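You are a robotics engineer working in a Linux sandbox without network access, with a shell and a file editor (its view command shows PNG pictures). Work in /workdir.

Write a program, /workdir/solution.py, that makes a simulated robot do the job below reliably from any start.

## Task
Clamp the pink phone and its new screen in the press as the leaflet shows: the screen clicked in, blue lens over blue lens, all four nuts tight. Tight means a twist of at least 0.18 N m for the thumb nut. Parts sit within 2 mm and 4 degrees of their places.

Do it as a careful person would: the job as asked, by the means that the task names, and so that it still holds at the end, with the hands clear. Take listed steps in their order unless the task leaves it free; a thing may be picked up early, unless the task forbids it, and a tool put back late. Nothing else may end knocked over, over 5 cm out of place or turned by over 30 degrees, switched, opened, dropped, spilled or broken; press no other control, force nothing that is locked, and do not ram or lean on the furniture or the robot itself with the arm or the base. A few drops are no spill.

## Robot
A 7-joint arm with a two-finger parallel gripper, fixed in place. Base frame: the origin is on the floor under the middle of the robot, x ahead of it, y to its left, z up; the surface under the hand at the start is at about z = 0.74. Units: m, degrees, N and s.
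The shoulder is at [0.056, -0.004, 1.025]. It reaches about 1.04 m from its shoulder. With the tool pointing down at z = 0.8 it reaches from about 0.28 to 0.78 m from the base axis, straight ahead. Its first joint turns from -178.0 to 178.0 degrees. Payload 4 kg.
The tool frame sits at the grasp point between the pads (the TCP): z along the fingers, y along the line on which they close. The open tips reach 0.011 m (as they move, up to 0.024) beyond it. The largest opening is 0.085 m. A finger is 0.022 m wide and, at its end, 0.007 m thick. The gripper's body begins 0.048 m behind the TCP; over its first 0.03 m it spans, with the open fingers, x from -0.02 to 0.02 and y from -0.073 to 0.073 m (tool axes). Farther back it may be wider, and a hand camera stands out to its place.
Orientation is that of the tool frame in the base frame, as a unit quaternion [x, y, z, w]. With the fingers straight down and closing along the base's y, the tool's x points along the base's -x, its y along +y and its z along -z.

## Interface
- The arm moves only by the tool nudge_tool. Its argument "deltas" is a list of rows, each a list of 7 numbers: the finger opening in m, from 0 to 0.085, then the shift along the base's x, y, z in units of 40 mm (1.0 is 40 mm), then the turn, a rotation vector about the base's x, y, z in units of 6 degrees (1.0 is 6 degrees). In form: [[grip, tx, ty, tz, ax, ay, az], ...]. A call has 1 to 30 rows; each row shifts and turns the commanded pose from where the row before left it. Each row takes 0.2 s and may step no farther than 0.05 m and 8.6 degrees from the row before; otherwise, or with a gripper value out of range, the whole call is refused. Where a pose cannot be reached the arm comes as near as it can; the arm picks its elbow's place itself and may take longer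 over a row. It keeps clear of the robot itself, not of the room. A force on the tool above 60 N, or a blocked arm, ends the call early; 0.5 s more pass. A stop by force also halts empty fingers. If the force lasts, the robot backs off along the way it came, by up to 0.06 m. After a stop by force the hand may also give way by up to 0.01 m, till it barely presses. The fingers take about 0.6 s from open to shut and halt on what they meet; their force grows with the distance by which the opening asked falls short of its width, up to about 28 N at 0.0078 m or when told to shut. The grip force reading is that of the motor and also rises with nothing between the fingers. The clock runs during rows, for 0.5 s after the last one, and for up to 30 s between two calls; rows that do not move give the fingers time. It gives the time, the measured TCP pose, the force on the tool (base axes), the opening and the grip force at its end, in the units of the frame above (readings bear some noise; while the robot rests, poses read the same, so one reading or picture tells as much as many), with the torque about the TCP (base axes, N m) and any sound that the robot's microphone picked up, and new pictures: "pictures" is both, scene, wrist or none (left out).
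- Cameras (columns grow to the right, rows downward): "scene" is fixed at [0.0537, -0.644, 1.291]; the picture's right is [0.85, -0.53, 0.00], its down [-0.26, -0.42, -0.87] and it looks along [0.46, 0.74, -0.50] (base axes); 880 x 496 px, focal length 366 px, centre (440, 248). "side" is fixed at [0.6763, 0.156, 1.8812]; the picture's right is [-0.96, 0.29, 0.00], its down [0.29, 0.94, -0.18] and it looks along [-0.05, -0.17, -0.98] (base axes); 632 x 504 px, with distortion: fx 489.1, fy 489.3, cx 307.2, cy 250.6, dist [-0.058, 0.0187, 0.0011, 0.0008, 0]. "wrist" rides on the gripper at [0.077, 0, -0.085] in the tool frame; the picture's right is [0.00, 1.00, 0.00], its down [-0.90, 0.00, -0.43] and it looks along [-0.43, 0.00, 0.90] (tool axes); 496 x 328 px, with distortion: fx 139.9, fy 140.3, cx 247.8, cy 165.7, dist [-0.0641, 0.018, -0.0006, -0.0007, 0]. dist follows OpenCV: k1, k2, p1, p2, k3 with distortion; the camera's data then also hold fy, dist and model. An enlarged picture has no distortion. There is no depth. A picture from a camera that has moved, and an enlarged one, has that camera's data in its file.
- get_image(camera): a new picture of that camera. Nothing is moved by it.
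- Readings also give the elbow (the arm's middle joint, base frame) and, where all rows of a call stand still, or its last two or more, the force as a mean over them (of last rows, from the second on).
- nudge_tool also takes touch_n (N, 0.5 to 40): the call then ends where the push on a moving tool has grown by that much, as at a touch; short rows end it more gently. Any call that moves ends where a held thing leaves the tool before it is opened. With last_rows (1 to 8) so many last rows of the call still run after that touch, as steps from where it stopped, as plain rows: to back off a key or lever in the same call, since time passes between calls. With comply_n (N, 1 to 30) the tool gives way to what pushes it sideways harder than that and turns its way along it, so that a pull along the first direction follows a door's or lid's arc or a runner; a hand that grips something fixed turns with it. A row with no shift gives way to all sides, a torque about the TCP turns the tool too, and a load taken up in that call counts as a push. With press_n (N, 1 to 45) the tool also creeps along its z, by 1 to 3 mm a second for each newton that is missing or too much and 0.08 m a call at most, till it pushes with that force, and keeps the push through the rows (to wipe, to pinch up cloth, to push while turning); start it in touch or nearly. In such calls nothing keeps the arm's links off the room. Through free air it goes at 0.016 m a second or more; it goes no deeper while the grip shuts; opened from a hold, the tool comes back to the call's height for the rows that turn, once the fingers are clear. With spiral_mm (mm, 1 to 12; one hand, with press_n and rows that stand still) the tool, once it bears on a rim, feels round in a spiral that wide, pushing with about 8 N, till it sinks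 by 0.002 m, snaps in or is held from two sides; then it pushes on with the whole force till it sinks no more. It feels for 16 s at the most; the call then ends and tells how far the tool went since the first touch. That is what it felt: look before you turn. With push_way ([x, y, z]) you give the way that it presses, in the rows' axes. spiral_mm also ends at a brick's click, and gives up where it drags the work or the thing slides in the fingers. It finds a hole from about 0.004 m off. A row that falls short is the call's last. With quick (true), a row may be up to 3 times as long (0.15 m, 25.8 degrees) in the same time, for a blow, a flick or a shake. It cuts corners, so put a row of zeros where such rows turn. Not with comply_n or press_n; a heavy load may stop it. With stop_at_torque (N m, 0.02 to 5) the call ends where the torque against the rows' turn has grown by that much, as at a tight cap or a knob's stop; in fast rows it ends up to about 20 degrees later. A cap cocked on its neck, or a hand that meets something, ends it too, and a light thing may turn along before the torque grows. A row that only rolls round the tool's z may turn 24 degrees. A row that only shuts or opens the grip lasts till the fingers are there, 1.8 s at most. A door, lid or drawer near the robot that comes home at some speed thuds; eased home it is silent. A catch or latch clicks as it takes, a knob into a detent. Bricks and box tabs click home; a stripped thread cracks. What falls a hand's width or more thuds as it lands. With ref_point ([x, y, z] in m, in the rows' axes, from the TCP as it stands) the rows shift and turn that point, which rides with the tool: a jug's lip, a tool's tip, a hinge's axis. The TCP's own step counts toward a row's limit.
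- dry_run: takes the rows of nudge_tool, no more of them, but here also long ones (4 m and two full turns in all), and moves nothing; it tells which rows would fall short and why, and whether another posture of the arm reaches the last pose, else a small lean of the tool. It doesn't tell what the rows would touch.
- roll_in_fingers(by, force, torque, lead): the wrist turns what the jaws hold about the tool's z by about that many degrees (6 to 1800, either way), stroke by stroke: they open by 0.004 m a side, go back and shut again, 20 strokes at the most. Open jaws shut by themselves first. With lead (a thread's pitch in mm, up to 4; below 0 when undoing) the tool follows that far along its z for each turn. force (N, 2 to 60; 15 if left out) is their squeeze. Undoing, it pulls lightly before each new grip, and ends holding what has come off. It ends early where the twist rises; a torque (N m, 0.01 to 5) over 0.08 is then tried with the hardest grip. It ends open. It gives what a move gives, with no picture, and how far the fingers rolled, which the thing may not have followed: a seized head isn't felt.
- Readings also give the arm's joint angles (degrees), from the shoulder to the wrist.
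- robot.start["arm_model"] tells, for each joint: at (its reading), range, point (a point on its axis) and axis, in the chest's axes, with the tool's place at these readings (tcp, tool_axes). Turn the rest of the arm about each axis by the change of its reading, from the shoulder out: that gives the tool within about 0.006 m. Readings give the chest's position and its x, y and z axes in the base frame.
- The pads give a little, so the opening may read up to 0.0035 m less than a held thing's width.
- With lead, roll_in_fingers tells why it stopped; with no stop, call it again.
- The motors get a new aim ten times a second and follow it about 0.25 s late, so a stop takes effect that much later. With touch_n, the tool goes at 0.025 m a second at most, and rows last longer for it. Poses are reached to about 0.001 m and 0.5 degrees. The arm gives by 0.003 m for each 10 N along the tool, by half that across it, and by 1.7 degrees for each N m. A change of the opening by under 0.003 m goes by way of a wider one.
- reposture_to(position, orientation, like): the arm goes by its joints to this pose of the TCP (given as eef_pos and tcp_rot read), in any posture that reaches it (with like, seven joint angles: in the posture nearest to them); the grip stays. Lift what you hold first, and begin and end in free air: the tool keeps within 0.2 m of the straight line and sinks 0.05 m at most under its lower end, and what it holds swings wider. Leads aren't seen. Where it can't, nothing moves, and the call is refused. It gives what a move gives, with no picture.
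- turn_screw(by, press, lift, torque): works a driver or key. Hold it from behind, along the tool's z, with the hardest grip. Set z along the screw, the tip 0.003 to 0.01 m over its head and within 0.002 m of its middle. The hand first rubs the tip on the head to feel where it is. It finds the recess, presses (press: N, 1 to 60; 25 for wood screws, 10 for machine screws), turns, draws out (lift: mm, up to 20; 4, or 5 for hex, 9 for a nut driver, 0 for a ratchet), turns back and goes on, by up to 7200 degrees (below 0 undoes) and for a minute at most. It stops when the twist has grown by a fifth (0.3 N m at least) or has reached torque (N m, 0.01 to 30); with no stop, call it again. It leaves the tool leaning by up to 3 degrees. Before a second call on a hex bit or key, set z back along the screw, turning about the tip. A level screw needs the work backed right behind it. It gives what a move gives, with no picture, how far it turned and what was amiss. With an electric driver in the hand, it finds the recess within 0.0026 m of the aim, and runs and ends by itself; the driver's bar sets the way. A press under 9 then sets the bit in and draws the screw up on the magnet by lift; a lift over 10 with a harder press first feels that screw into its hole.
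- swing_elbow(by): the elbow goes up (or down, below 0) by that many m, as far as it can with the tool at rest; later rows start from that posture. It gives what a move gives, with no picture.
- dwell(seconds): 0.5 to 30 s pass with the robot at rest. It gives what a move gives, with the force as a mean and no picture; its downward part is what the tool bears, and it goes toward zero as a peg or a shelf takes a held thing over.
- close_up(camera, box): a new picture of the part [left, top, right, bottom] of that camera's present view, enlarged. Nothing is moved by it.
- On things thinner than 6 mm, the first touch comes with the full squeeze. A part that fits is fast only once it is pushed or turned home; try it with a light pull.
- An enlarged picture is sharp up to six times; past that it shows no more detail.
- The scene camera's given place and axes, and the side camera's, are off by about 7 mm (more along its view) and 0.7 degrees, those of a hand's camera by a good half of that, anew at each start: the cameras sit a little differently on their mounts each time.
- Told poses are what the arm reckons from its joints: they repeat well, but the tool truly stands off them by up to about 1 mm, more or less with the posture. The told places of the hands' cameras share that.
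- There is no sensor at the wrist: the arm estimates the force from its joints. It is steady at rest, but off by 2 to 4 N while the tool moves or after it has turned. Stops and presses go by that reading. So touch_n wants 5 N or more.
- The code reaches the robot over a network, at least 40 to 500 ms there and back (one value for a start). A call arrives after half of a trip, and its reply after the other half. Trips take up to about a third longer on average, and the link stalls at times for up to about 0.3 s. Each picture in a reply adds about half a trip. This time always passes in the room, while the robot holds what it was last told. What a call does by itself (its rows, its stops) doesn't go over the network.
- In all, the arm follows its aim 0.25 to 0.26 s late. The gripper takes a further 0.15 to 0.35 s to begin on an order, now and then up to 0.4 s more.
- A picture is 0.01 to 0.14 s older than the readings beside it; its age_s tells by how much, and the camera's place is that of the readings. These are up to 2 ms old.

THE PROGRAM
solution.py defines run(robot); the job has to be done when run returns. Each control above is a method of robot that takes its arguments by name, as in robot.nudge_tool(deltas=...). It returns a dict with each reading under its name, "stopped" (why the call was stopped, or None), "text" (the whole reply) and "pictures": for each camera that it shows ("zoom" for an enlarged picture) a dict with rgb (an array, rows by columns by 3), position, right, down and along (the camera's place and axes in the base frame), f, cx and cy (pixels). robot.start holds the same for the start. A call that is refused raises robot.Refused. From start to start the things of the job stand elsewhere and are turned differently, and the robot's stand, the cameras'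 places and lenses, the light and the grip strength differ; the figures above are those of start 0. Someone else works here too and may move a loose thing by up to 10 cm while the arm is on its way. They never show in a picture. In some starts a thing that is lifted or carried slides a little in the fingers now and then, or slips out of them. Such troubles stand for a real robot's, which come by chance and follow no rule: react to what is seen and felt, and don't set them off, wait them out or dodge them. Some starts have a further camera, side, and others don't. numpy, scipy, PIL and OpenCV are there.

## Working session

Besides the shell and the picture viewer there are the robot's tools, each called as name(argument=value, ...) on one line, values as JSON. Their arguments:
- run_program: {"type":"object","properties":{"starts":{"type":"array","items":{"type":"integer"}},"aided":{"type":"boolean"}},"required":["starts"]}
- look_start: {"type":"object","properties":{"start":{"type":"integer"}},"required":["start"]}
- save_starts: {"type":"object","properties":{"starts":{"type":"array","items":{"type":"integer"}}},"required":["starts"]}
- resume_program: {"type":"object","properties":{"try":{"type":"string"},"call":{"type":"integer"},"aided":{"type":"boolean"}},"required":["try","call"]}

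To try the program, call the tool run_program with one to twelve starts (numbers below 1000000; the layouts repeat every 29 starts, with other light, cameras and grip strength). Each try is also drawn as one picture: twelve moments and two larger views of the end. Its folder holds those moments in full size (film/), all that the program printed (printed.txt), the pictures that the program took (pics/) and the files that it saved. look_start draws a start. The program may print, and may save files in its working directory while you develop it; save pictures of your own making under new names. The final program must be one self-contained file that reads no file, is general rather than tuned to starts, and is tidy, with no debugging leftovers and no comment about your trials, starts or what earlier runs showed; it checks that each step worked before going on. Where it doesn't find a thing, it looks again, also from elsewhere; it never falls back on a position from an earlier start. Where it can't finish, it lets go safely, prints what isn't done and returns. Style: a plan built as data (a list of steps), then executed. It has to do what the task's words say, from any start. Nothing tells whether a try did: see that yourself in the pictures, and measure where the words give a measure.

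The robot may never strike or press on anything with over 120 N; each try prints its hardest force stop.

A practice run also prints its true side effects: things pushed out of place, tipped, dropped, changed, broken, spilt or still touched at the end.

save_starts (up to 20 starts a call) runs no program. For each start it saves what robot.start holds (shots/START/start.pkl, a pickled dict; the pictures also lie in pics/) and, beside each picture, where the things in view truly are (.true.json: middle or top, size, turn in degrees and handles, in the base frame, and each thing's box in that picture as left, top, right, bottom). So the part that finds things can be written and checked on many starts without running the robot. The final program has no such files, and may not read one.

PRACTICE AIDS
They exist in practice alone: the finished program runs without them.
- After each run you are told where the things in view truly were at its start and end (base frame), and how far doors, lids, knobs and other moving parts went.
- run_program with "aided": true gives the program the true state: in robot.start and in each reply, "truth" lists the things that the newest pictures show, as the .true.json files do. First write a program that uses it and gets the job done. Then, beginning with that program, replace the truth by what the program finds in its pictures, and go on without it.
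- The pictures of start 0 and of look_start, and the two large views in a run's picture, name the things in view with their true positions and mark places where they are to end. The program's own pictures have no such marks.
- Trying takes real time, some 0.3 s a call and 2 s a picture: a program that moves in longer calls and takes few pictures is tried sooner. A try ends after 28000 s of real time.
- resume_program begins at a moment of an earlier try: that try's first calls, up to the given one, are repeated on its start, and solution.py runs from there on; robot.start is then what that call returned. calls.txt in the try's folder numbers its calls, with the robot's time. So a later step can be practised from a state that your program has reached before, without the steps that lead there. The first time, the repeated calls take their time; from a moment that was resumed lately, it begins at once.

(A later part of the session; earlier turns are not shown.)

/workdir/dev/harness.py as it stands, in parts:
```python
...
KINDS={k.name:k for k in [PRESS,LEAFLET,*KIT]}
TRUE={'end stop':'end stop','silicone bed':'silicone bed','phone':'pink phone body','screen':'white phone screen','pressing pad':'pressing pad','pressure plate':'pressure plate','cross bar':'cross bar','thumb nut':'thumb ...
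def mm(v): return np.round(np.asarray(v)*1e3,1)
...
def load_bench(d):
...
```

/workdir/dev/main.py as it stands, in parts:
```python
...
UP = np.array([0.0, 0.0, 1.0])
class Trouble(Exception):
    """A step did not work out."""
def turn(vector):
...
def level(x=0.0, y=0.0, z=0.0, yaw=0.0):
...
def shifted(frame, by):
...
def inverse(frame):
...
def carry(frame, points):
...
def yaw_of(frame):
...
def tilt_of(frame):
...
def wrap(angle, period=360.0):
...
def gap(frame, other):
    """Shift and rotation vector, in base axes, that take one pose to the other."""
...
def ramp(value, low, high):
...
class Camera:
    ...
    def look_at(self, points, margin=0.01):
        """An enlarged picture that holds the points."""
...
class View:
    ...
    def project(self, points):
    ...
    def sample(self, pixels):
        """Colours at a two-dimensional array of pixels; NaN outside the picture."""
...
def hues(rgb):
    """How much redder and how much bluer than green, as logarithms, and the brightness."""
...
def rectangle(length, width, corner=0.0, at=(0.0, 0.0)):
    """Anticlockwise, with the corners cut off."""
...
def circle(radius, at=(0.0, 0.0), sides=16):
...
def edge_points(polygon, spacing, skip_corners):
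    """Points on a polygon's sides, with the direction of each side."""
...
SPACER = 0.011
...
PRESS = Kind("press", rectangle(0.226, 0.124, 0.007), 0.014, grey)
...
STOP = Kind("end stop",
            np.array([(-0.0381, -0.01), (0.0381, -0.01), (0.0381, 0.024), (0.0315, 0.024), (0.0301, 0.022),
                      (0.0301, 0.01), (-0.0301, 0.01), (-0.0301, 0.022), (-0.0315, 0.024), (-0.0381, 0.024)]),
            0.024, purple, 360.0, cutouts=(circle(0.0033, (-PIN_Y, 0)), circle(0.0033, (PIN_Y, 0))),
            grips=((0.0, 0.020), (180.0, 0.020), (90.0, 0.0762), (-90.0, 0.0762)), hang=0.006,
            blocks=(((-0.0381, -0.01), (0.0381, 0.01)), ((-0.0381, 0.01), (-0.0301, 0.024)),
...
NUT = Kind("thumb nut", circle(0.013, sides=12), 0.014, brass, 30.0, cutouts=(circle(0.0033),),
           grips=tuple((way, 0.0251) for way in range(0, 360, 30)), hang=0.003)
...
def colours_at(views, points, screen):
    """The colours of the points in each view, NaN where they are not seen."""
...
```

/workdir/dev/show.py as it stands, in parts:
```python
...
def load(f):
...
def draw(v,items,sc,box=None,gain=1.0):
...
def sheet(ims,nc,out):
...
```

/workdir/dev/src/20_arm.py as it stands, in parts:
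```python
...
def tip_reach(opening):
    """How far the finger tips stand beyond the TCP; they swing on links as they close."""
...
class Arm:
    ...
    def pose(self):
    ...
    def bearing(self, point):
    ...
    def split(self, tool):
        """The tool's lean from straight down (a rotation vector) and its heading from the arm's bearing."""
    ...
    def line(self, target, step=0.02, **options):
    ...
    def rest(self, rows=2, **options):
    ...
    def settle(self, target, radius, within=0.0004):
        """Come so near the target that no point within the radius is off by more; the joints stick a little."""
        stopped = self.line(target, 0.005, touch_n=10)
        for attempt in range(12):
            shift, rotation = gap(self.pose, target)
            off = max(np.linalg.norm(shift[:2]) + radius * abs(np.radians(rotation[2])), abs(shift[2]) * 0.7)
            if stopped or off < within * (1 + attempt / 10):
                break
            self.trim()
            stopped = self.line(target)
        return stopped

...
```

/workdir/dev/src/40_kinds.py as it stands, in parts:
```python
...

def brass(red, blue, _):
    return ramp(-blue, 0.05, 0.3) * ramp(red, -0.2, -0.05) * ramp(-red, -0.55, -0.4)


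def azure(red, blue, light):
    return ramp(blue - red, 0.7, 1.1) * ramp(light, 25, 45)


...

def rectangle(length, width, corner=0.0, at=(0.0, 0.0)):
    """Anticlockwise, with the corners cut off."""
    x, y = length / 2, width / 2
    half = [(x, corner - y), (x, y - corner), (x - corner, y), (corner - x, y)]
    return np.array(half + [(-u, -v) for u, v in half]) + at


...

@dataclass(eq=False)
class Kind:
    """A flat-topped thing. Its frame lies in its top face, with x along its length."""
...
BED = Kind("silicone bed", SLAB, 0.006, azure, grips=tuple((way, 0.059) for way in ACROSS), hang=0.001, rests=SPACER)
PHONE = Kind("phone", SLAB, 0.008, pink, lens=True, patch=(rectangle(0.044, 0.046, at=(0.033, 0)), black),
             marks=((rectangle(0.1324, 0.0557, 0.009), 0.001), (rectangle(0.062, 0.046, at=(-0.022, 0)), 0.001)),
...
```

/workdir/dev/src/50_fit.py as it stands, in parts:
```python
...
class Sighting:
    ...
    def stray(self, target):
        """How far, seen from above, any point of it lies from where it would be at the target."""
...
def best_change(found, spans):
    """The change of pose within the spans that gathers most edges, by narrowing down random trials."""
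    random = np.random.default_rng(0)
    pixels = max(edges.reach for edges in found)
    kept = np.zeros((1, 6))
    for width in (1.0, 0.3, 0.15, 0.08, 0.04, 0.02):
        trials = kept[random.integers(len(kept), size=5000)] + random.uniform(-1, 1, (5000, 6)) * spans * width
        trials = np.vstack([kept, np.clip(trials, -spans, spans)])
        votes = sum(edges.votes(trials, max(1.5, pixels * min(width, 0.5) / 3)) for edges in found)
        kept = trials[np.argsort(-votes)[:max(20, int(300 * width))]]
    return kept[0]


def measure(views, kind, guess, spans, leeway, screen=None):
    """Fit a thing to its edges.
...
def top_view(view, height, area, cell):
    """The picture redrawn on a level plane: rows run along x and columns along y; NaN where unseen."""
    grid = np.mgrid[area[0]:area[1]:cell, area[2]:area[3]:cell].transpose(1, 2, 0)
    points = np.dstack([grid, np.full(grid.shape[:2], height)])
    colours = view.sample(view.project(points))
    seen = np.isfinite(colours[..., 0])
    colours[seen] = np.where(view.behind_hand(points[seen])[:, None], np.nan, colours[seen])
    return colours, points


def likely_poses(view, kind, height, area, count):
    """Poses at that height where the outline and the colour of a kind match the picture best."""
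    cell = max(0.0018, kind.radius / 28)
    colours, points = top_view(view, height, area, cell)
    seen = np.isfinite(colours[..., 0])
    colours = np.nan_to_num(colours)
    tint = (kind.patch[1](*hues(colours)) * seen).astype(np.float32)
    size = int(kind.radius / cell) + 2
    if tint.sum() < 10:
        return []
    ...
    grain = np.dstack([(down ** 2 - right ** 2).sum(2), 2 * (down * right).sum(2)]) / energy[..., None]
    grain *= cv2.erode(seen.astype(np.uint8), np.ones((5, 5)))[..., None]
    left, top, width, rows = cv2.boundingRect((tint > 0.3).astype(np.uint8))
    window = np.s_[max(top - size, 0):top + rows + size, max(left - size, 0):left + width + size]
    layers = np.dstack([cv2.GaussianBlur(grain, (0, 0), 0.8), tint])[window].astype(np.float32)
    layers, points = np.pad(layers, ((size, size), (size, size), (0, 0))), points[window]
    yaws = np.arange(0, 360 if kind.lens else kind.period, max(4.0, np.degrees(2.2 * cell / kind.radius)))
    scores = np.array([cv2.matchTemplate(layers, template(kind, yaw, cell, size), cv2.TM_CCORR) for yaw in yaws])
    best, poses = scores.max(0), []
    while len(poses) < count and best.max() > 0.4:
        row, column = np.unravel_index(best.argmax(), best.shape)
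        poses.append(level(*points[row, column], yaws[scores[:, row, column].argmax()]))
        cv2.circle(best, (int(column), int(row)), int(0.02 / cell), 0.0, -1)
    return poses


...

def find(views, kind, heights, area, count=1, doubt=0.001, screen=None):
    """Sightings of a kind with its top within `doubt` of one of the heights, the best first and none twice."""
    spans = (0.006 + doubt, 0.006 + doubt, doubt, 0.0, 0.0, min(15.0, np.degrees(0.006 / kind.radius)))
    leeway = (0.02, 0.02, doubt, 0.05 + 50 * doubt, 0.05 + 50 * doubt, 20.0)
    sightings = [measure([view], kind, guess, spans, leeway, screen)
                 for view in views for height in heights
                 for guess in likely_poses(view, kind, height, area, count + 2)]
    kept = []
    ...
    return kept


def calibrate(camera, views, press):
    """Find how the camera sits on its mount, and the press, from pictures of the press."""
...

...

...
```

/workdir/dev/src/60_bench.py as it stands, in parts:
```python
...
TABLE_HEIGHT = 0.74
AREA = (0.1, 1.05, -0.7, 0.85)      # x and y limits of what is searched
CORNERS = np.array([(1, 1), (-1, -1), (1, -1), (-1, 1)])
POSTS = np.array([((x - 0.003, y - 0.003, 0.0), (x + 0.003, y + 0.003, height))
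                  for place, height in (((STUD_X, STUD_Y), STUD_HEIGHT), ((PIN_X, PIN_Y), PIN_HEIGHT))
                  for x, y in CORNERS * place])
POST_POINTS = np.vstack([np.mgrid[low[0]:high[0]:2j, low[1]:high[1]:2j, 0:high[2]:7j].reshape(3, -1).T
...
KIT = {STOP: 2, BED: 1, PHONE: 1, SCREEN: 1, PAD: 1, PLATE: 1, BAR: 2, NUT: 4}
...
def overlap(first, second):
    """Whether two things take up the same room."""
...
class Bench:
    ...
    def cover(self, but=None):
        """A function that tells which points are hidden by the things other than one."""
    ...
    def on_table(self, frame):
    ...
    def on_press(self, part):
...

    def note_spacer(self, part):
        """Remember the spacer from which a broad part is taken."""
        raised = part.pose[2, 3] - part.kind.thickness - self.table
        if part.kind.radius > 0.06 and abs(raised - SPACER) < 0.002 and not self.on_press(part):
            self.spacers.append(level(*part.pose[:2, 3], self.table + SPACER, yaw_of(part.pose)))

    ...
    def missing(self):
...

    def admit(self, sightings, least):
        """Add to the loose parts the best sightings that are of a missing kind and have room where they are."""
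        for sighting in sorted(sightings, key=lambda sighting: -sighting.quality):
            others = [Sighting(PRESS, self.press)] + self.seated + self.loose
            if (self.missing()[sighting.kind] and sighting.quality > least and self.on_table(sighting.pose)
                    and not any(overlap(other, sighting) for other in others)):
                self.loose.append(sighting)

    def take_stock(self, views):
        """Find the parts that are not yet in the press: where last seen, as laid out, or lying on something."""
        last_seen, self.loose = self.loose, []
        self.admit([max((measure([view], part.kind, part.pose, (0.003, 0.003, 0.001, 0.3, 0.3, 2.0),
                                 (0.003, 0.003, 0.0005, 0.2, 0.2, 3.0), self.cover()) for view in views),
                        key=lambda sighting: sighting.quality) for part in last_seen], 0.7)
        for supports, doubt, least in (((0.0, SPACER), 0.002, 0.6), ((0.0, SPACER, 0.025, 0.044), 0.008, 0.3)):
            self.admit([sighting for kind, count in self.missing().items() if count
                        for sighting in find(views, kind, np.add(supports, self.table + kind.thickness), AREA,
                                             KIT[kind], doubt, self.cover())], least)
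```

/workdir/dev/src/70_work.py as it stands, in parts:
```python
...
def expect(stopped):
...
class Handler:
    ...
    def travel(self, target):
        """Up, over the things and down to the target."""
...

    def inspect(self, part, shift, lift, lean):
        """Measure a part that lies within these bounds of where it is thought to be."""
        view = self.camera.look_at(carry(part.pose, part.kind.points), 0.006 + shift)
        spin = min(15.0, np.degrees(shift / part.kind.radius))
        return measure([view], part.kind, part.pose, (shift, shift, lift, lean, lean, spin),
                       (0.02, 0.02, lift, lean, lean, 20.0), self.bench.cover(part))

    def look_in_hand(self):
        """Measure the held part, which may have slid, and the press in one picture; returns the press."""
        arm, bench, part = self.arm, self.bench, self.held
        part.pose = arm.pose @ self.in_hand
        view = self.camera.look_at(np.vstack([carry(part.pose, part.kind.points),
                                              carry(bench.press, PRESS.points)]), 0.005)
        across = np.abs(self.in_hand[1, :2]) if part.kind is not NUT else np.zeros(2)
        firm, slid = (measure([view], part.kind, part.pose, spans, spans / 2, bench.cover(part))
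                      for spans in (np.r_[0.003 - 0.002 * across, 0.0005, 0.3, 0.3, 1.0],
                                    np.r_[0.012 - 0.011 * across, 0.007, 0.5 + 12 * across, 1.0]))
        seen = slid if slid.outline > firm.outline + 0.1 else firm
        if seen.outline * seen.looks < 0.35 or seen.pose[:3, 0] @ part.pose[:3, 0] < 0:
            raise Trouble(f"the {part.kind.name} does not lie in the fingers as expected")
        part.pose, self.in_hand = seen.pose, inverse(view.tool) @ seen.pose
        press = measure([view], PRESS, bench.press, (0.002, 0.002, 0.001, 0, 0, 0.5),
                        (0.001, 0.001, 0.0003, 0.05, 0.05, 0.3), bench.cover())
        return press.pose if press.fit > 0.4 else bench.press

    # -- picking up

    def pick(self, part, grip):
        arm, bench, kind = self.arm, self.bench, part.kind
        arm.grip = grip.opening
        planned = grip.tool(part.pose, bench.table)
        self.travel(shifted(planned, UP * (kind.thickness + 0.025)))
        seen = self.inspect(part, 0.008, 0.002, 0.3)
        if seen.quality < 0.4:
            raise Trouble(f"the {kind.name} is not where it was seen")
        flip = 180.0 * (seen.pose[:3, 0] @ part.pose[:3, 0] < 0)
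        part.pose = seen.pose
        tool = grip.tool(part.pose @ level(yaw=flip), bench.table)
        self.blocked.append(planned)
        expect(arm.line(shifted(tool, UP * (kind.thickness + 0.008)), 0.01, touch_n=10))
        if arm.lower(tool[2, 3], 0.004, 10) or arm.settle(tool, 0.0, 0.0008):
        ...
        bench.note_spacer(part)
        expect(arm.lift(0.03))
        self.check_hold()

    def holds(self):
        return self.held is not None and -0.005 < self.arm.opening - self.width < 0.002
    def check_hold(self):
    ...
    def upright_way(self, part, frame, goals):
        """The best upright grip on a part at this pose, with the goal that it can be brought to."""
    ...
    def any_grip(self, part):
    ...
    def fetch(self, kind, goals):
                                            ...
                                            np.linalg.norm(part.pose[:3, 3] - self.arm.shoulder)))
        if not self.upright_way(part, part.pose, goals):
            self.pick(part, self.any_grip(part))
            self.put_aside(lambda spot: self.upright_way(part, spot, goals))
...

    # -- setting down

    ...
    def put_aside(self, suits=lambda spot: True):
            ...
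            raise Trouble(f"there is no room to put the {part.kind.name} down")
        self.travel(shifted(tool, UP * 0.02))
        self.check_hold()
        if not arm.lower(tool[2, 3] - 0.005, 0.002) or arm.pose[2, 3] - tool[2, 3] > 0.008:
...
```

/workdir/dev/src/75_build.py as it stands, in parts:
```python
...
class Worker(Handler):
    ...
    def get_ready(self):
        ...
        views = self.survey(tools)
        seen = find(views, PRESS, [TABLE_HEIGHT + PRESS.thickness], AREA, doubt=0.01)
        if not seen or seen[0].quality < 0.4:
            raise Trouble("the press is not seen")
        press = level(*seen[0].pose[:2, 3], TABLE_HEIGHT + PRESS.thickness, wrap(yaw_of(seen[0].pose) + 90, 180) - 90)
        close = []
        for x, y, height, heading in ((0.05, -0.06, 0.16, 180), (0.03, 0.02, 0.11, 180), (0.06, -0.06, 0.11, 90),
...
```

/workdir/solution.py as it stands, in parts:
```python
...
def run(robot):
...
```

```bash
cd /workdir/dev; cat truth.py; python3 - <<'EOF'
def sub(f,a,b):
    s=open(f).read(); assert s.count(a)==1,(f,a,s.count(a)); open(f,'w').write(s.replace(a,b))
s=open('src/50_fit.py').read()
a=s.index('def find(views'); b=s.index('def calibrate(')
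s=s[:a]+'''def find(views, kind, height, area, count, doubt, lean, screen=None):
    """Sightings of a kind with its top within `doubt` of that height and leaning by `lean` at most."""
    matches = [match for view in views for match in likely_poses(view, kind, height, area, count + 2)]
    guesses = []
    for _, guess in sorted(matches, key=lambda match: -match[0]):
        if all(Sighting(kind, guess).stray(other) > 0.012 for other in guesses):
            guesses.append(guess)
    spans = (0.006 + doubt, 0.006 + doubt, doubt, lean, lean, min(15.0, np.degrees(0.006 / kind.radius)))
    leeway = (0.02, 0.02, doubt, 0.05 + lean, 0.05 + lean, 20.0)
    return [measure(views, kind, guess, spans, leeway, screen) for guess in guesses[:2 * count + 4]]


'''+s[b:]
open('src/50_fit.py','w').write(s)
sub('src/50_fit.py','''    best, poses = scores.max(0), []
    while len(poses) < count and best.max() > 0.4:
        row, column = np.unravel_index(best.argmax(), best.shape)
        poses.append(level(*points[row, column], yaws[scores[:, row, column].argmax()]))
        cv2.circle(best, (int(column), int(row)), int(0.02 / cell), 0.0, -1)
    return poses''','''    best, matches = scores.max(0), []
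    while len(matches) < count and best.max() > 0.4:
        row, column = np.unravel_index(best.argmax(), best.shape)
        matches.append((best.max(), level(*points[row, column], yaws[scores[:, row, column].argmax()])))
        cv2.circle(best, (int(column), int(row)), int(0.02 / cell), 0.0, -1)
    return matches''')
sub('src/50_fit.py','"""Poses at that height where the outline and the colour of a kind match the picture best."""','"""Poses at that height where the outline and the colour of a kind match the picture best, with their scores."""')
s=open('src/60_bench.py').read()
a=s.index('    def take_stock(')
s=s[:a]+'''    def take_stock(self, views):
        """Find the parts that are not yet in the press: lying flat, or else wherever they may have fallen."""
        self.loose = []
        for supports, doubt, lean, least in (((SPACER / 2,), 0.007, 0.0, 0.5), ((0.008, 0.028, 0.048), 0.011, 10.0, 0.3)):
            self.admit([sighting for kind, count in self.missing().items() if count for support in supports
                        for sighting in find(views, kind, self.table + support + kind.thickness, AREA, KIT[kind],
                                             doubt, lean, self.cover())], least)
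'''
open('src/60_bench.py','w').write(s)
sub('src/75_build.py','''        seen = find(views, PRESS, [TABLE_HEIGHT + PRESS.thickness], AREA, doubt=0.01)
        if not seen or seen[0].quality < 0.4:
            raise Trouble("the press is not seen")
        press = level(*seen[0].pose[:2, 3], TABLE_HEIGHT + PRESS.thickness, wrap(yaw_of(seen[0].pose) + 90, 180) - 90)
''','''        top = TABLE_HEIGHT + PRESS.thickness
        seen = max((sighting for view in views for sighting in find([view], PRESS, top, AREA, 1, 0.01, 0.5)),
                   key=lambda sighting: sighting.quality, default=None)
        if not seen or seen.quality < 0.4:
            raise Trouble("the press is not seen")
        press = level(*seen.pose[:2, 3], top, wrap(yaw_of(seen.pose) + 90, 180) - 90)
''')
EOF
./build.sh
cat > t_stock.py <<'EOF'
import sys,json,glob,time,pickle
from harness import *
from multiprocessing import Pool
cv2.setNumThreads(1)
def truth(n):
    T={}
    for f in glob.glob(f'/workdir/shots/{n}/pics/*.true.json'):
        for t in json.load(open(f))['things']: T[(t['name'],tuple(t['centre']))]=t
    return [t for t in T.values() if t['name'] in TRUE.values()]
def one(a):
    n,f=a; d=pickle.load(open(f,'rb'))
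    for v in d['views']: v.rgb=v.rgb.astype(np.float32)
    b=load_bench(d['bench']); b.seated=[]; t0=time.process_time(); b.take_stock(d['views']); dt=time.process_time()-t0
    T=truth(n); out=[]; worst=np.zeros(2); q=1
    for p in b.loose:
        c=carry(p.pose,[0,p.kind.outline[:,1].max()/2+p.kind.outline[:,1].min()/2,-p.kind.thickness/2])
        t=min((t for t in T if t['name']==TRUE[p.kind.name]),key=lambda t:np.linalg.norm(t['centre']-c)); e=mm(c-t['centre'])
        ey=wrap(yaw_of(p.pose)-t['yaw'],360 if p.kind.lens else 180) if p.kind not in (NUT,STOP) else 0
        bad=np.hypot(*e[:2])>4.5 or abs(e[2])>3.5 or abs(ey)>3 or p.quality<0.6 or tilt_of(p.pose)>2
        if bad: out.append(f'{p.kind.name} e={e} yaw {ey:.0f} tilt {tilt_of(p.pose):.0f} q={p.fit:.2f}*{p.looks:.2f}')
        else: worst=np.maximum(worst,[np.hypot(*e[:2]),abs(e[2])]); q=min(q,p.quality)
    return f"{n} {f[-6:-4]} {dt:.0f}s miss {[k.name for k,c in b.missing().items() if c]} rest {np.round(worst,1)} q{q:.2f} "+' | '.join(out)
if __name__=='__main__':
    jobs=[(0,'/workdir/runs/019_start0/stock0.pkl')]+[(n,f'/workdir/runs/020_start{n}/stock{k}.pkl') for n in range(1,11) for k in (0,1)]
    if len(sys.argv)>1: jobs=[j for j in jobs if str(j[0]) in sys.argv[1:]]
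    with Pool(2) as P:
        for r in P.imap(one,jobs): print(r,flush=True)
EOF
OMP_NUM_THREADS=1 python3 t_stock.py
```

```text
import json,numpy as np
NAMES={'end stop':'end stop','silicone bed':'silicone bed','phone':'pink phone body','screen':'white phone screen','pressing pad':'pressing pad','pressure plate':'pressure plate','cross bar':'cross bar','thumb nut':'thumb nut','leaflet':'screen press leaflet'}
def start_truth(i):
    T={}
    for cam in ['scene','side','wrist']:
        try:
            for t in json.load(open(f'/workdir/shots/{i}/pics/000_{cam}.true.json'))['things']: T[(t['name'],tuple(t['centre']))]=t
        except FileNotFoundError: pass
    return list(T.values())
def err(kind,P,truth):
    """error in mm/deg against the nearest true thing"""
    ts=[t for t in truth if t['name']==NAMES.get(kind.name)]
    if not ts: return None
    c=P[:3,3]-P[:3,2]*kind.thickness/2; yaw=np.degrees(np.arctan2(P[1,0],P[0,0]))
    if kind.name=='end stop': c=c+P[:3,1]*0.007; yaw-=90
    t=min(ts,key=lambda t:np.linalg.norm(np.array(t['centre'])-c))
    per=360 if kind.lens else kind.period
    return np.round(np.r_[(c-t['centre'])*1e3,(yaw-t['yaw']+per/2)%per-per/2],1)
0 k0 65s miss [] rest [1.7 1.8] q0.75 pressure plate e=[-0.5  1.   0.5] yaw -0 tilt 0 q=0.57*1.00 | phone e=[0.  1.3 2.8] yaw 1 tilt 3 q=0.90*0.54
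1 k0 49s miss ['silicone bed'] rest [2.2 1.8] q0.81 phone e=[ 1.2 -1.2 -1.4] yaw -0 tilt 0 q=0.92*0.62
1 k1 44s miss ['silicone bed'] rest [3.  2.1] q0.64 pressure plate e=[  3.1 -12.2 -11.2] yaw -0 tilt 0 q=0.67*1.00
2 k0 58s miss [] rest [1.5 1.6] q0.65 pressure plate e=[-0.9 -0.6 -1.5] yaw 0 tilt 0 q=0.55*1.00 | silicone bed e=[-0.1 -1.  -1.9] yaw -0 tilt 0 q=1.00*0.55 | thumb nut e=[ 4.  -2.2 11.7] yaw 0 tilt 3 q=0.61*1.00
2 k1 45s miss [] rest [1.5 1.2] q0.75 phone e=[ 0.  -0.3 -1. ] yaw -0 tilt 0 q=0.90*0.65 | pressure plate e=[  1.8 -12.1 -11. ] yaw 0 tilt 0 q=0.64*0.81
3 k0 43s miss [] rest [1.1 1. ] q0.62 
3 k1 51s miss [] rest [2.1 1. ] q0.83 thumb nut e=[-10.2  12.8  19.6] yaw 0 tilt 6 q=0.78*0.86
4 k0 49s miss [] rest [1.2 2.7] q0.76 phone e=[ 0.3 -2.5  4.3] yaw 1 tilt 0 q=0.73*1.00 | thumb nut e=[ 0.8  3.8 19.8] yaw 0 tilt 13 q=0.71*0.95
4 k1 48s miss [] rest [2.5 1.8] q0.81 pressure plate e=[-0.6 -0.4  9.6] yaw -1 tilt 13 q=0.85*1.00
5 k0 43s miss [] rest [1.3 1. ] q0.71 silicone bed e=[-0.7  0.3 -0.5] yaw 0 tilt 0 q=1.00*0.58
5 k1 39s miss [] rest [1.3 1.2] q0.68 
6 k0 80s miss ['phone'] rest [2.9 2.9] q0.70 silicone bed e=[-1.8  1.2  0.1] yaw 1 tilt 7 q=1.00*0.46
6 k1 44s miss [] rest [2.6 1.4] q0.66 pressure plate e=[-0.3 -6.4 -2.5] yaw 1 tilt 0 q=0.91*1.00
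7 k0 39s miss [] rest [3.5 2. ] q0.67 phone e=[ 2.  -0.2  3.6] yaw 1 tilt 0 q=0.91*1.00
7 k1 38s miss [] rest [3.3 1.4] q0.81 screen e=[  2.5 -12.5   1.1] yaw 0 tilt 0 q=0.88*1.00
8 k0 40s miss [] rest [1.4 3. ] q0.77 
8 k1 39s miss [] rest [1.3 2.2] q0.82 pressure plate e=[  3.5 -12.4 -12.5] yaw 0 tilt 0 q=0.69*1.00
9 k0 66s miss ['phone'] rest [1.4 1.2] q0.71 
9 k1 35s miss [] rest [1.6 0.8] q0.87 pressure plate e=[-0.4 -4.6  0.7] yaw -0 tilt 0 q=0.84*1.00 | phone e=[ 0.5 -0.3  0.3] yaw 0 tilt 0 q=0.81*0.71
10 k0 41s miss [] rest [3.3 3. ] q0.63 thumb nut e=[ 3.3 -0.3  9.1] yaw 0 tilt 0 q=0.99*1.00 | silicone bed e=[ 0.2 -0.6 -1.5] yaw 0 tilt 0 q=1.00*0.59
10 k1 40s miss [] rest [3.6 2.3] q0.68 pressure plate e=[  5.2 -12.9 -12.8] yaw 0 tilt 0 q=0.67*1.00 | cross bar e=[  8.1   3.5 -15.3] yaw 1 tilt 0 q=0.60*1.00
```

```bash
cd /workdir/dev; cat > t_case.py <<'EOF'
"""t_case.py OUT n:k:kind ... : crops of every view at the true pose, with single-view measure results"""
import sys
from t_stock import *
from show import draw,sheet
ims=[]
for a in sys.argv[2:]:
    n,k,name=a.split(':'); n=int(n); K=[x for x in KINDS.values() if name in x.name][0]
    d=pickle.load(open(f'/workdir/runs/020_start{n}/stock{k}.pkl','rb'))
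    for v in d['views']: v.rgb=v.rgb.astype(np.float32)
    b=load_bench(d['bench'])
    t=[t for t in truth(n) if t['name']==TRUE[K.name]][0]; P=level(*t['centre'][:2],t['foot_top_z'][1],t['yaw'])
    for i,v in enumerate(d['views']):
        px=v.project(P[:3,3])
        if not (0<px[0]<v.rgb.shape[1] and 0<px[1]<v.rgb.shape[0]): continue
        s=measure([v],K,P,(.003,.003,.0005,0,0,1),(.01,.01,.0005,.05,.05,3),b.cover())
        col=np.nanmedian(colours_at([v],carry(s.pose,K.patch_points),None)[0],0)
        print(a,i,f'fit {s.fit:.2f} looks {s.looks:.2f}',mm(s.pose[:3,3]-P[:3,3]),np.round(col),np.round(hues(col)[:2],2))
        x0,y0=np.clip(px-(70,60),0,np.array(v.rgb.shape[1::-1])-(140,120)).astype(int)
        ims.append(draw(v,[(carry(s.pose,K.points[K.role=='top'][::4]),(0,255,0))],2,(x0,y0,x0+140,y0+120),min(2.5,max(1,100/v.rgb.mean()))))
sheet(ims,6,sys.argv[1])
EOF
python3 t_case.py /tmp/m.png 1:0:bed 6:0:phone 9:0:phone 1:1:plate 10:1:plate; OMP_NUM_THREADS=1 python3 -c "
import cProfile,pstats,t_stock
cProfile.run('t_stock.one((8,\"/workdir/runs/020_start8/stock0.pkl\"))','/tmp/p'); pstats.Stats('/tmp/p').sort_stats('cumtime').print_stats(16)" | tail -20 | cut -c1-150
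```

```text
1:0:bed 4 fit 1.00 looks 0.10 [ 0.8 -1.8 -0.1] [ 60. 104. 153.] [-0.5   0.37]
6:0:phone 3 fit 0.71 looks 0.51 [-1.6  0.  -0.1] [61. 64. 59.] [-0.05 -0.07]
6:0:phone 4 fit 0.85 looks 0.34 [-0.4  0.3  0.1] [65. 67. 63.] [-0.04 -0.06]
9:0:phone 3 fit 0.84 looks 0.14 [ 0.8 -0.3 -0. ] [66. 72. 68.] [-0.08 -0.05]
9:0:phone 4 fit 0.85 looks 0.52 [ 0.9 -0.3  0.1] [58. 63. 62.] [-0.08 -0.02]
1:1:plate 1 fit 1.00 looks 1.00 [-0.6 -0.8 -0.2] [194. 180. 169.] [ 0.07 -0.06]
1:1:plate 2 fit 0.97 looks 1.00 [-0.8 -4.5  0. ] [120. 117. 108.] [ 0.03 -0.08]
10:1:plate 1 fit 1.00 looks 1.00 [ 0.7 -0.7 -0.1] [164. 162. 157.] [ 0.01 -0.03]
10:1:plate 2 fit 0.94 looks 1.00 [ 0.7 -3.4  0. ] [102. 105. 102.] [-0.03 -0.04]

   ncalls  tottime  percall  cumtime  percall filename:lineno(function)
        1    0.000    0.000   42.527   42.527 {built-in method builtins.exec}
        1    0.001    0.001   42.527   42.527 <string>:1(<module>)
        1    0.000    0.000   42.527   42.527 /workdir/dev/t_stock.py:10(one)
        1    0.000    0.000   42.520   42.520 /workdir/dev/main.py:879(take_stock)
        8    0.020    0.003   42.514    5.314 /workdir/dev/main.py:705(find)
       40    0.163    0.004   32.543    0.814 /workdir/dev/main.py:659(likely_poses)
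     1850   27.275    0.015   27.275    0.015 {matchTemplate}
       58    0.025    0.000    9.939    0.171 /workdir/dev/main.py:573(measure)
      112    0.206    0.002    6.962    0.062 /workdir/dev/main.py:560(best_change)
     1160    0.019    0.000    6.589    0.006 {built-in method builtins.sum}
     2178    0.011    0.000    6.570    0.003 /workdir/dev/main.py:568(<genexpr>)
     1506    4.570    0.003    6.557    0.004 /workdir/dev/main.py:536(votes)
    97508    4.114    0.000    4.114    0.000 {method 'reduce' of 'numpy.ufunc' objects}
     5560    1.148    0.000    3.676    0.001 /workdir/dev/main.py:304(hidden_by)
       40    0.214    0.005    3.200    0.080 /workdir/dev/main.py:649(top_view)
     1880    0.005    0.000    3.010    0.002 /workdir/dev/main.py:314(behind_hand)
```

View /tmp/m.png

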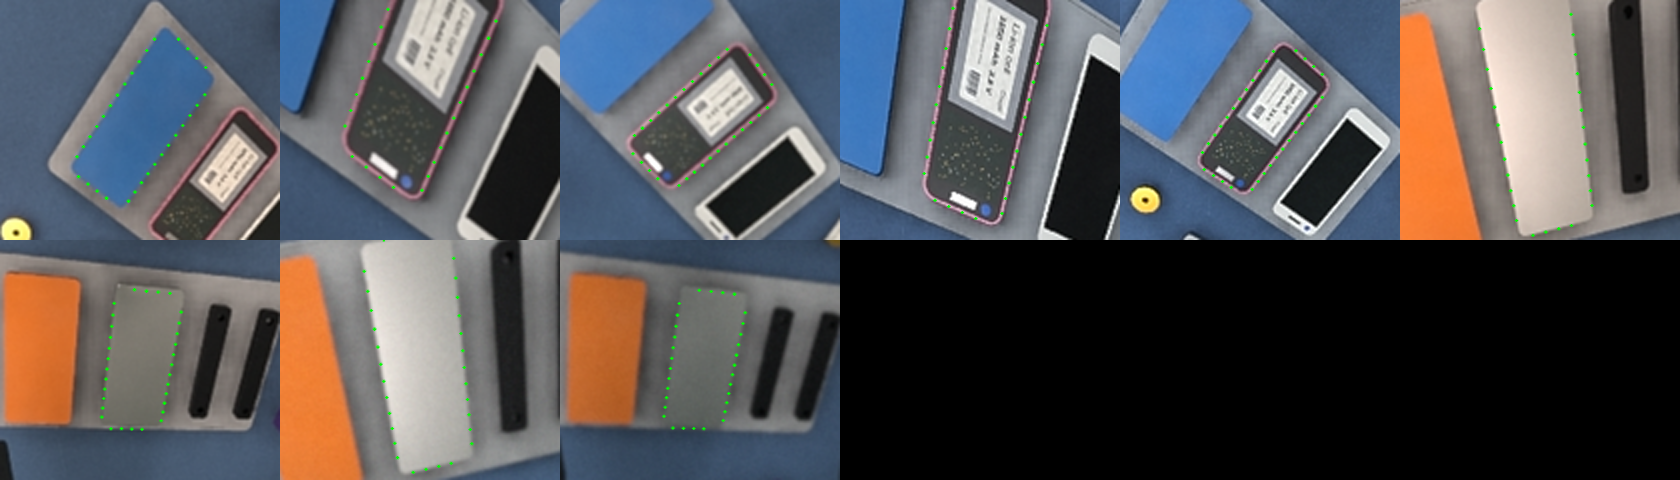

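```bash
cd /workdir/dev; cat > t_col.py <<'EOF'
from t_stock import *
from collections import defaultdict
S=defaultdict(list)
for n in range(1,11):
  for k in (0,1):
    d=pickle.load(open(f'/workdir/runs/020_start{n}/stock{k}.pkl','rb'))
    for v in d['views']: v.rgb=v.rgb.astype(np.float32)
    b=load_bench(d['bench'])
    around=carry(b.press,edge_points(rectangle(0.26,0.16),0.005,False)[0]-UP*PRESS.thickness)
    for v in d['views']:
        c=colours_at([v],around,None)[0]
        if np.isfinite(c).mean()>0.6: S['table'].append((n,*[np.nanmedian(x) for x in hues(c)]))
        for t in truth(n):
            K=[x for x in KIT if TRUE[x.name]==t['name']][0]
            P=level(*t['centre'][:2],t['foot_top_z'][1],t['yaw']-(270 if K is STOP else 0))
            if K is STOP: P=P@level(y=-0.007)
            if np.linalg.norm((P[:3,3]-v.eye)[:2])>0.5: continue
            sets={K.name:K.patch_points*0.8}
            if K is SCREEN: sets['screen rim']=np.array([(s*0.061,y,0) for s in(-1,) for y in(-.01,0,.01)])
            for name,pts in sets.items():
                c=colours_at([v],carry(P,pts),b.cover())[0]
                if np.isfinite(c).mean()>0.9: S[name].append((n,*[np.nanmedian(x) for x in hues(c)]))
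for name,L in S.items():
    L=np.array(L); q=lambda x:np.round(np.percentile(x,[0,5,50,95,100]),2)
    print(f'{name:15s}',len(L),'red',q(L[:,1]),'blue',q(L[:,2]),'b-r',q(L[:,2]-L[:,1]),'light',q(L[:,3]).astype(int))
EOF
python3 t_col.py
```

```text
pressing pad    47 red [0.52 0.53 0.57 0.64 0.65] blue [-0.84 -0.83 -0.78 -0.73 -0.73] b-r [-1.49 -1.48 -1.35 -1.27 -1.26] light [102 107 119 141 143]
end stop        69 red [0.17 0.18 0.25 0.34 0.34] blue [0.43 0.47 0.63 0.7  0.73] b-r [0.22 0.25 0.36 0.45 0.46] light [ 61  69  85 112 123]
pressure plate  43 red [-0.1  -0.08 -0.02  0.04  0.08] blue [-0.08 -0.06 -0.01  0.02  0.02] b-r [-0.13 -0.11  0.01  0.07  0.1 ] light [ 92 103 156 236 242]
cross bar       82 red [-0.16 -0.14 -0.06  0.03  0.06] blue [-0.04 -0.03  0.03  0.07  0.08] b-r [-0.09 -0.06  0.1   0.19  0.23] light [14 16 22 36 42]
thumb nut       196 red [0.   0.02 0.2  0.29 0.32] blue [-1.1  -1.05 -0.97 -0.44 -0.  ] b-r [-1.37 -1.32 -1.17 -0.46 -0.  ] light [ 53  63 118 215 254]
table           43 red [-0.33 -0.32 -0.3  -0.19 -0.19] blue [0.2  0.2  0.26 0.3  0.3 ] b-r [0.39 0.39 0.56 0.6  0.61] light [67 70 80 90 96]
phone           38 red [-0.17 -0.15 -0.09 -0.02  0.  ] blue [-0.14 -0.13 -0.08 -0.03 -0.02] b-r [-0.13 -0.11  0.02  0.1   0.12] light [37 42 50 63 66]
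screen          35 red [-0.19 -0.16 -0.12 -0.    0.03] blue [-0.09 -0.08 -0.02  0.03  0.05] b-r [-0.09 -0.07  0.11  0.18  0.18] light [19 20 25 31 34]
silicone bed    29 red [-0.69 -0.67 -0.6  -0.53 -0.52] blue [0.36 0.37 0.41 0.44 0.44] b-r [0.88 0.9  1.   1.11 1.13] light [ 87  89 104 122 127]
screen rim      34 red [-0.04 -0.04 -0.01  0.08  0.08] blue [-0.09 -0.08 -0.04 -0.   -0.  ] b-r [-0.16 -0.16 -0.02  0.02  0.03] light [165 167 194 221 225]
```

```bash
cd /workdir/dev; cat > edit.py <<'EOF'
def sub(f,a,b):
    f='/workdir/dev/src/'+f; s=open(f).read(); assert s.count(a)==1,(f,a,s.count(a)); open(f,'w').write(s.replace(a,b))
def swap(f,start,end,new):
    f='/workdir/dev/src/'+f; s=open(f).read(); a=s.index(start); b=s.index(end,a) if end else len(s); open(f,'w').write(s[:a]+new+s[b:])
EOF
python3 - <<'EOF'
from edit import *
sub('40_kinds.py','ramp(blue - red, 0.7, 1.1)','ramp(blue - red, 0.64, 0.84)')
sub('40_kinds.py','''def brass(red, blue, _):
    return ramp(-blue, 0.05, 0.3) * ramp(red, -0.2, -0.05) * ramp(-red, -0.55, -0.4)''','''def brass(red, blue, light):
    glare = 0.8 * ramp(light, 225, 245)
    return np.maximum(ramp(-blue, 0.1, 0.35) * ramp(red, -0.2, -0.05) * ramp(-red, -0.5, -0.38), glare)''')
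sub('40_kinds.py','''def rectangle(''','''def charcoal(red, blue, light):
    return ramp(-light, -110, -75) * ramp(-np.hypot(red, blue), -0.38, -0.25)


def rectangle(''')
sub('40_kinds.py','at=(0.033, 0)), black)','at=(0.033, 0)), charcoal)')
sub('50_fit.py','size=5000)] + random.uniform(-1, 1, (5000, 6))','size=count)] + random.uniform(-1, 1, (count, 6))')
sub('50_fit.py','''    kept = np.zeros((1, 6))
''','''    kept, count = np.zeros((1, 6)), 2000 if spans[3:5].max() < 2 else 6000
''')
sub('50_fit.py','''    colours = view.sample(view.project(points))
    seen = np.isfinite(colours[..., 0])
''','''    colours = view.sample(view.project(points))
    seen = np.isfinite(colours[..., 0])
''')
swap('50_fit.py','def likely_poses(','    seen = np.isfinite(colours[..., 0])\n    colours = np.nan_to_num','''def likely_poses(view, kind, height, count):
    """Poses at that height where the outline and the colour of a kind match the picture best, with their scores."""
    cell, span = max(0.0022, kind.radius / 20), 1.45 * (view.eye[2] - height)
    x, y = view.eye[:2]
    area = max(AREA[0], x - span), min(AREA[1], x + span), max(AREA[2], y - span), min(AREA[3], y + span)
    colours, points = top_view(view, height, area, cell)
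''')
swap('50_fit.py','def find(views','def calibrate(','''def find(views, kind, heights, count, doubt, lean, screen=None):
    """Sightings of a kind with its top within `doubt` of one of the heights and leaning by `lean` at most."""
    matches = [(*match, view.eye) for view in views for match in likely_poses(view, kind, np.mean(heights), count + 2)]
    guesses = []
    for _, guess, eye in sorted(matches, key=lambda match: -match[0]):
        if all(Sighting(kind, guess).stray(other) > 0.012 for other, _ in guesses):
            guesses.append((guess, guess[:3, 3] - eye))
    spans = (0.007 + doubt, 0.007 + doubt, doubt, lean, lean, min(15.0, np.degrees(0.007 / kind.radius)))
    leeway = (0.02, 0.02, doubt / 2, 0.05 + lean, 0.05 + lean, 20.0)
    return [measure(views, kind, shifted(guess, ray * (height - guess[2, 3]) / ray[2]), spans, leeway, screen)
            for guess, ray in guesses[:2 * count + 3] for height in heights]


''')
sub('60_bench.py','''AREA = (0.1, 1.05, -0.7, 0.85)      # x and y limits of what is searched
''','')
sub('50_fit.py','''@dataclass(eq=False)
class Sighting:''','''AREA = (0.1, 1.05, -0.7, 0.85)      # x and y limits of what is searched


@dataclass(eq=False)
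class Sighting:''')
swap('60_bench.py','    def admit(',None,'''    def admit(self, sightings, least):
        """Add to the loose parts the best sightings that are of a missing kind and have room where they are."""
        def merit(sighting):
            as_laid_out = abs(sighting.pose[2, 3] - sighting.kind.thickness - sighting.kind.rests - self.table) < 0.003
            return sighting.quality + 0.1 * as_laid_out

        for sighting in sorted(sightings, key=merit, reverse=True):
            others = [Sighting(PRESS, self.press)] + self.seated + self.loose
            if (self.missing()[sighting.kind] and sighting.quality > least and self.on_table(sighting.pose)
                    and not any(overlap(other, sighting) for other in others)):
                self.loose.append(sighting)

    def take_stock(self, views):
        """Find the parts that are not yet in the press: lying flat, or else wherever they may have fallen."""
        self.loose = []
        for layers, doubt, lean, least in (([(0.0, SPACER)], 0.002, 0.0, 0.45),
                                           ([(0.005, 0.015, 0.025), (0.035, 0.045, 0.055)], 0.006, 10.0, 0.3)):
            self.admit([sighting for kind, count in self.missing().items() if count for supports in layers
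                        for sighting in find(views, kind, np.add(supports, self.table + kind.thickness), KIT[kind],
                                             doubt, lean, self.cover())], least)
''')
sub('75_build.py','find([view], PRESS, top, AREA, 1, 0.01, 0.5)','find([view], PRESS, [top], 1, 0.01, 0.5)')
EOF
./build.sh; OMP_NUM_THREADS=1 python3 t_stock.py
```

```text
0 k0 22s miss [] rest [1.6 1. ] q0.75 pressure plate e=[-0.4  0.9  0.1] yaw -0 tilt 0 q=0.55*1.00
1 k0 24s miss [] rest [2.2 1.1] q0.81 end stop e=[-3.8 -7.7 10.5] yaw 0 tilt 0 q=0.96*1.00
1 k1 23s miss [] rest [2.7 1.1] q0.76 
2 k0 25s miss [] rest [1.5 1. ] q0.65 pressure plate e=[-1.  -0.7 -1. ] yaw 0 tilt 0 q=0.55*1.00
2 k1 25s miss [] rest [1.5 0.6] q0.86 
3 k0 24s miss [] rest [1.1 0.6] q0.74 
3 k1 24s miss [] rest [1.8 0.9] q0.84 thumb nut e=[-4.3  1.5  8.9] yaw 0 tilt 0 q=0.73*1.00
4 k0 24s miss [] rest [1.5 1.9] q0.77 
4 k1 19s miss [] rest [1.9 0.9] q0.80 pressure plate e=[ 0.8 -5.6  0.3] yaw -0 tilt 0 q=0.70*1.00
5 k0 23s miss [] rest [1.3 1.1] q0.70 
5 k1 20s miss [] rest [1.3 1.1] q0.68 
6 k0 25s miss [] rest [2.5 1.6] q0.71 
6 k1 22s miss [] rest [2.5 1.1] q0.75 pressure plate e=[-1.4 -5.1  0.1] yaw 1 tilt 0 q=0.90*1.00
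7 k0 23s miss [] rest [3.1 1.3] q0.65 
7 k1 19s miss [] rest [3.3 1.1] q0.82 
8 k0 23s miss [] rest [0.9 0.6] q0.78 
8 k1 20s miss [] rest [1.2 0.8] q0.71 screen e=[  2.4 -11.9  -0.4] yaw -0 tilt 0 q=0.77*1.00
9 k0 22s miss [] rest [1.3 1.1] q0.70 
9 k1 19s miss [] rest [1.2 0.8] q0.81 pressure plate e=[-0.3 -4.7  0.5] yaw -0 tilt 0 q=0.84*1.00 | screen e=[  1.3 -13.    0. ] yaw 0 tilt 0 q=0.81*1.00
10 k0 25s miss [] rest [2.4 1.2] q0.62 
10 k1 21s miss [] rest [1.6 1.6] q0.67 screen e=[ 2.1 13.3 -0.4] yaw 1 tilt 0 q=0.64*1.00
```

```bash
cd /workdir; t=runs/019_start0/trace.txt; sed -n '/== 3/,/^125 /p' $t | cut -c1-190; sed -n 46,60p $t | grep bed; cd dev;  python3 show.py /tmp/m.png 0.9 3 ../runs/019_start0/m0{18,20,23}.pkl
```

```text
== 3 lay in the bed
 > pick <silicone bed [476.2 140.  746. ] yaw 106.1 tilt 0.0 q 1.00*1.00> <grip h0 l0.0 t0.0 a0.0>
113 nudge delta=1 t=199.2 p=[0.6396,0.0481,0.8196] F=[0.3,0.6,-1.7] w=0.0737 j=[4,49,1,74,-3,57,-2]  
114 nudge delta=16 t=203.0 p=[0.4768,0.1406,0.8194] F=[-0.1,-2.2,-0.9] w=0.0737 j=[1,38,-26,105,24,43,66]  
115 nudge delta=2 t=204.0 p=[0.4762,0.1411,0.7931] F=[-0.5,0.1,-0.6] w=0.0732 j=[2,41,-24,106,25,39,65]  
116 nudge delta=1 t=204.8 p=[0.4763,0.1409,0.7934] F=[-0.5,-1.5,-0.1] w=0.0737 j=[2,41,-24,106,25,39,65]  
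117 close_up [133, 88, 359, 237]
   m018 inspect silicone bed fit=0.54 all=0.60 looks=1.00 d=[-6.8 -5.8  1.1] r=[-0.  0.  0.] true-seen=[-5.6 10.9 10. ] tilt 0
118 nudge delta=2 touch=10 t=206.5 p=[0.4835,0.1355,0.7759] F=[-0.5,1.6,0.1] w=0.0732 j=[2,43,-23,106,26,37,65]  
119 nudge delta=4 touch=10 t=207.9 p=[0.4839,0.1353,0.7621] F=[1.5,-1.7,-1.1] w=0.0737 j=[3,44,-22,106,28,35,64]  
120 nudge delta=1 touch=10 t=208.7 p=[0.4838,0.1354,0.7622] F=[0.1,0.5,-0.2] w=0.0732 j=[3,44,-22,106,28,35,64]  
121 nudge delta=3 t=210.8 p=[0.4844,0.1355,0.7629] F=[0.0,1.8,3.7] w=0.0589 j=[3,44,-22,106,27,35,64]  
122 nudge delta=4 t=212.3 p=[0.484,0.1355,0.7928] F=[-3.3,1.5,-2.5] w=0.0589 j=[1,41,-25,105,26,40,66]  
123 nudge delta=4 t=213.7 p=[0.4838,0.1356,0.8546] F=[-1.1,1.2,-2.2] w=0.0589 j=[-2,35,-28,102,22,49,69]  
124 nudge delta=27 t=219.8 p=[0.6387,-0.0295,0.8542] F=[0.0,2.1,-1.9] w=0.0589 j=[9,47,24,73,-20,63,-74]  
125 nudge delta=1 t=220.6 p=[0.639,-0.0292,0.8462] F=[-0.6,2.7,-0.9] w=0.0589 j=[9,48,24,74,-20,62,-74]  
     <silicone bed [476.2 140.  746. ] yaw 106.1 tilt 0.0 q 1.00*1.00>
```

View /tmp/m.png

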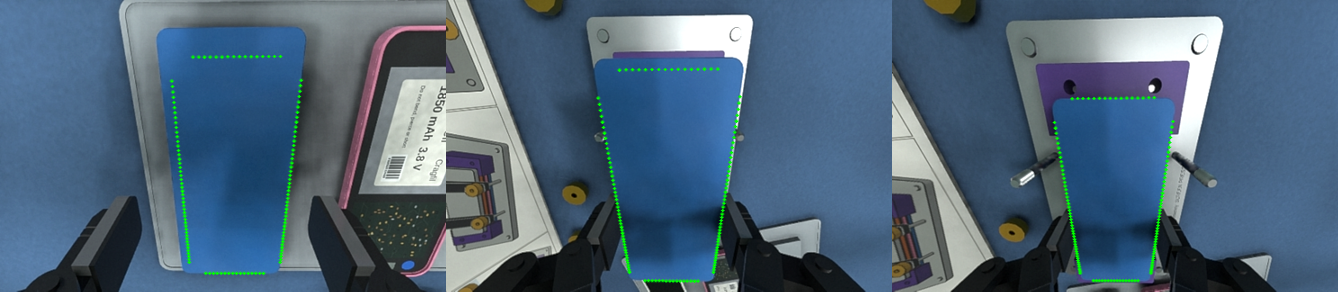

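```bash
cd /workdir/dev; python3 - <<'EOF'
from edit import *
swap('70_work.py','    def inspect(','    def look_in_hand','''    def inspect(self, part, shift, lift, lean):
        """Measure a part that lies within these bounds of where it is thought to be."""
        view = self.camera.look_at(carry(part.pose, part.kind.points), 0.006 + shift)
        return self.bench.remeasure([view], part, part.pose, shift, lift, lean)

    def locate(self, part):
        """Measure a loose part closely; if it lies higher, lower or askew, with a second picture."""
        arm, bench = self.arm, self.bench
        around = carry(part.pose, part.kind.points)
        views = [self.camera.look_at(around, 0.02)]
        seen = bench.remeasure(views, part, part.pose, 0.015, 0.002, 0.3)
        if seen.quality < 0.75 or not bench.as_laid_out(seen):
            expect(arm.line(shifted(arm.aim, turn(UP * arm.bearing(arm.aim[:3, 3])) @ (-0.035, 0.0, 0.035))) or arm.rest(1))
            views.append(self.camera.look_at(around, 0.025))
            seen = max((bench.remeasure(views, part, shifted(part.pose, UP * rise), 0.015, lift, lean)
                        for rise, (lift, lean) in product((0.0, -SPACER, SPACER), ((0.003, 0.3), (0.008, 12.0)))),
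                       key=lambda sighting: sighting.quality - 0.01 * min(tilt_of(sighting.pose), 5))
        if seen.quality < 0.4:
            raise Trouble(f"the {part.kind.name} is not where it was seen")
        return seen.pose

''')
sub('60_bench.py','''        def merit(sighting):
            as_laid_out = abs(sighting.pose[2, 3] - sighting.kind.thickness - sighting.kind.rests - self.table) < 0.003
            return sighting.quality + 0.1 * as_laid_out

        for sighting in sorted(sightings, key=merit, reverse=True):''','''        for sighting in sorted(sightings, key=lambda seen: -seen.quality - 0.1 * self.as_laid_out(seen)):''')
sub('60_bench.py','''    def note_spacer(self, part):
        """Remember the spacer from which a broad part is taken."""
        raised = part.pose[2, 3] - part.kind.thickness - self.table
        if part.kind.radius > 0.06 and abs(raised - SPACER) < 0.002 and not self.on_press(part):
''','''    def as_laid_out(self, part):
        return abs(part.pose[2, 3] - part.kind.thickness - part.kind.rests - self.table) < 0.003

    def remeasure(self, views, part, guess, shift, lift, lean):
        spin = min(15.0, np.degrees(min(shift, 0.008) / part.kind.radius))
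        return measure(views, part.kind, guess, (shift, shift, lift, lean, lean, spin),
                       (0.02, 0.02, lift / 2, lean, lean, 20.0), self.cover(part))

    def note_spacer(self, part):
        """Remember the spacer from which a broad part is taken."""
        if part.kind.radius > 0.06 and self.as_laid_out(part) and not self.on_press(part):
''')
swap('70_work.py','    def pick(','        self.blocked.append(planned)','''    def pick(self, part, grip):
        """Take the part up; False if a close look shows that the grip has to be chosen anew."""
        arm, bench, kind = self.arm, self.bench, part.kind
        arm.grip = grip.opening
        planned = grip.tool(part.pose, bench.table)
        self.travel(shifted(planned, UP * (kind.thickness + 0.025)))
        before, part.pose = part.pose, self.locate(part)
        flip = 180.0 * (part.pose[:3, 0] @ before[:3, 0] < 0)
        tool = grip.tool(part.pose @ level(yaw=flip), bench.table)
        shift, rotation = gap(planned, tool)
        if np.linalg.norm(shift) > 0.008 or np.linalg.norm(rotation[:2]) > 4:
            return False
''')
sub('70_work.py','''        expect(arm.line(shifted(tool, UP * (kind.thickness + 0.008)), 0.01, touch_n=10))''','''        expect(arm.line(shifted(tool, UP * (kind.thickness + 0.02))))''')
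sub('70_work.py','''        expect(arm.lift(0.03))
        self.check_hold()
''','''        expect(arm.lift(0.03))
        self.check_hold()
        return True
''')
swap('70_work.py','        if not self.upright_way(part, part.pose, goals):\n            self.pick','    # -- setting down','''        for _ in range(6):
            grip, goal = self.upright_way(part, part.pose, goals) or (self.any_grip(part), None)
            if self.pick(part, grip):
                if goal is not None:
                    return goal
                self.put_aside(lambda spot: self.upright_way(part, spot, goals))
        raise Trouble(f"the {kind.name} cannot be taken upright")

''')
sub('70_work.py','''        part.pose, self.in_hand = seen.pose, inverse(view.tool) @ seen.pose
''','''        part.pose, self.in_hand = seen.pose, inverse(view.tool) @ seen.pose
        tips = carry(inverse(self.in_hand), UP * tip_reach(self.width))
        if tilt_of(self.in_hand) > 6 or np.linalg.norm(tips[:2]) > 0.014 or tips[2] < -part.kind.thickness - 0.004:
            raise Trouble(f"the {part.kind.name} has slid too far in the fingers")
''')
sub('70_work.py','self.travel(shifted(tool, UP * 0.02))\n        self.check_hold()','self.travel(shifted(tool, UP * 0.025))\n        self.check_hold()')
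sub('20_arm.py','''            if stopped or off < within''','''            if stopped or off < within''')
EOF
./build.sh; cp dev_solution.py ../solution.py
```

```text
(no output)
```

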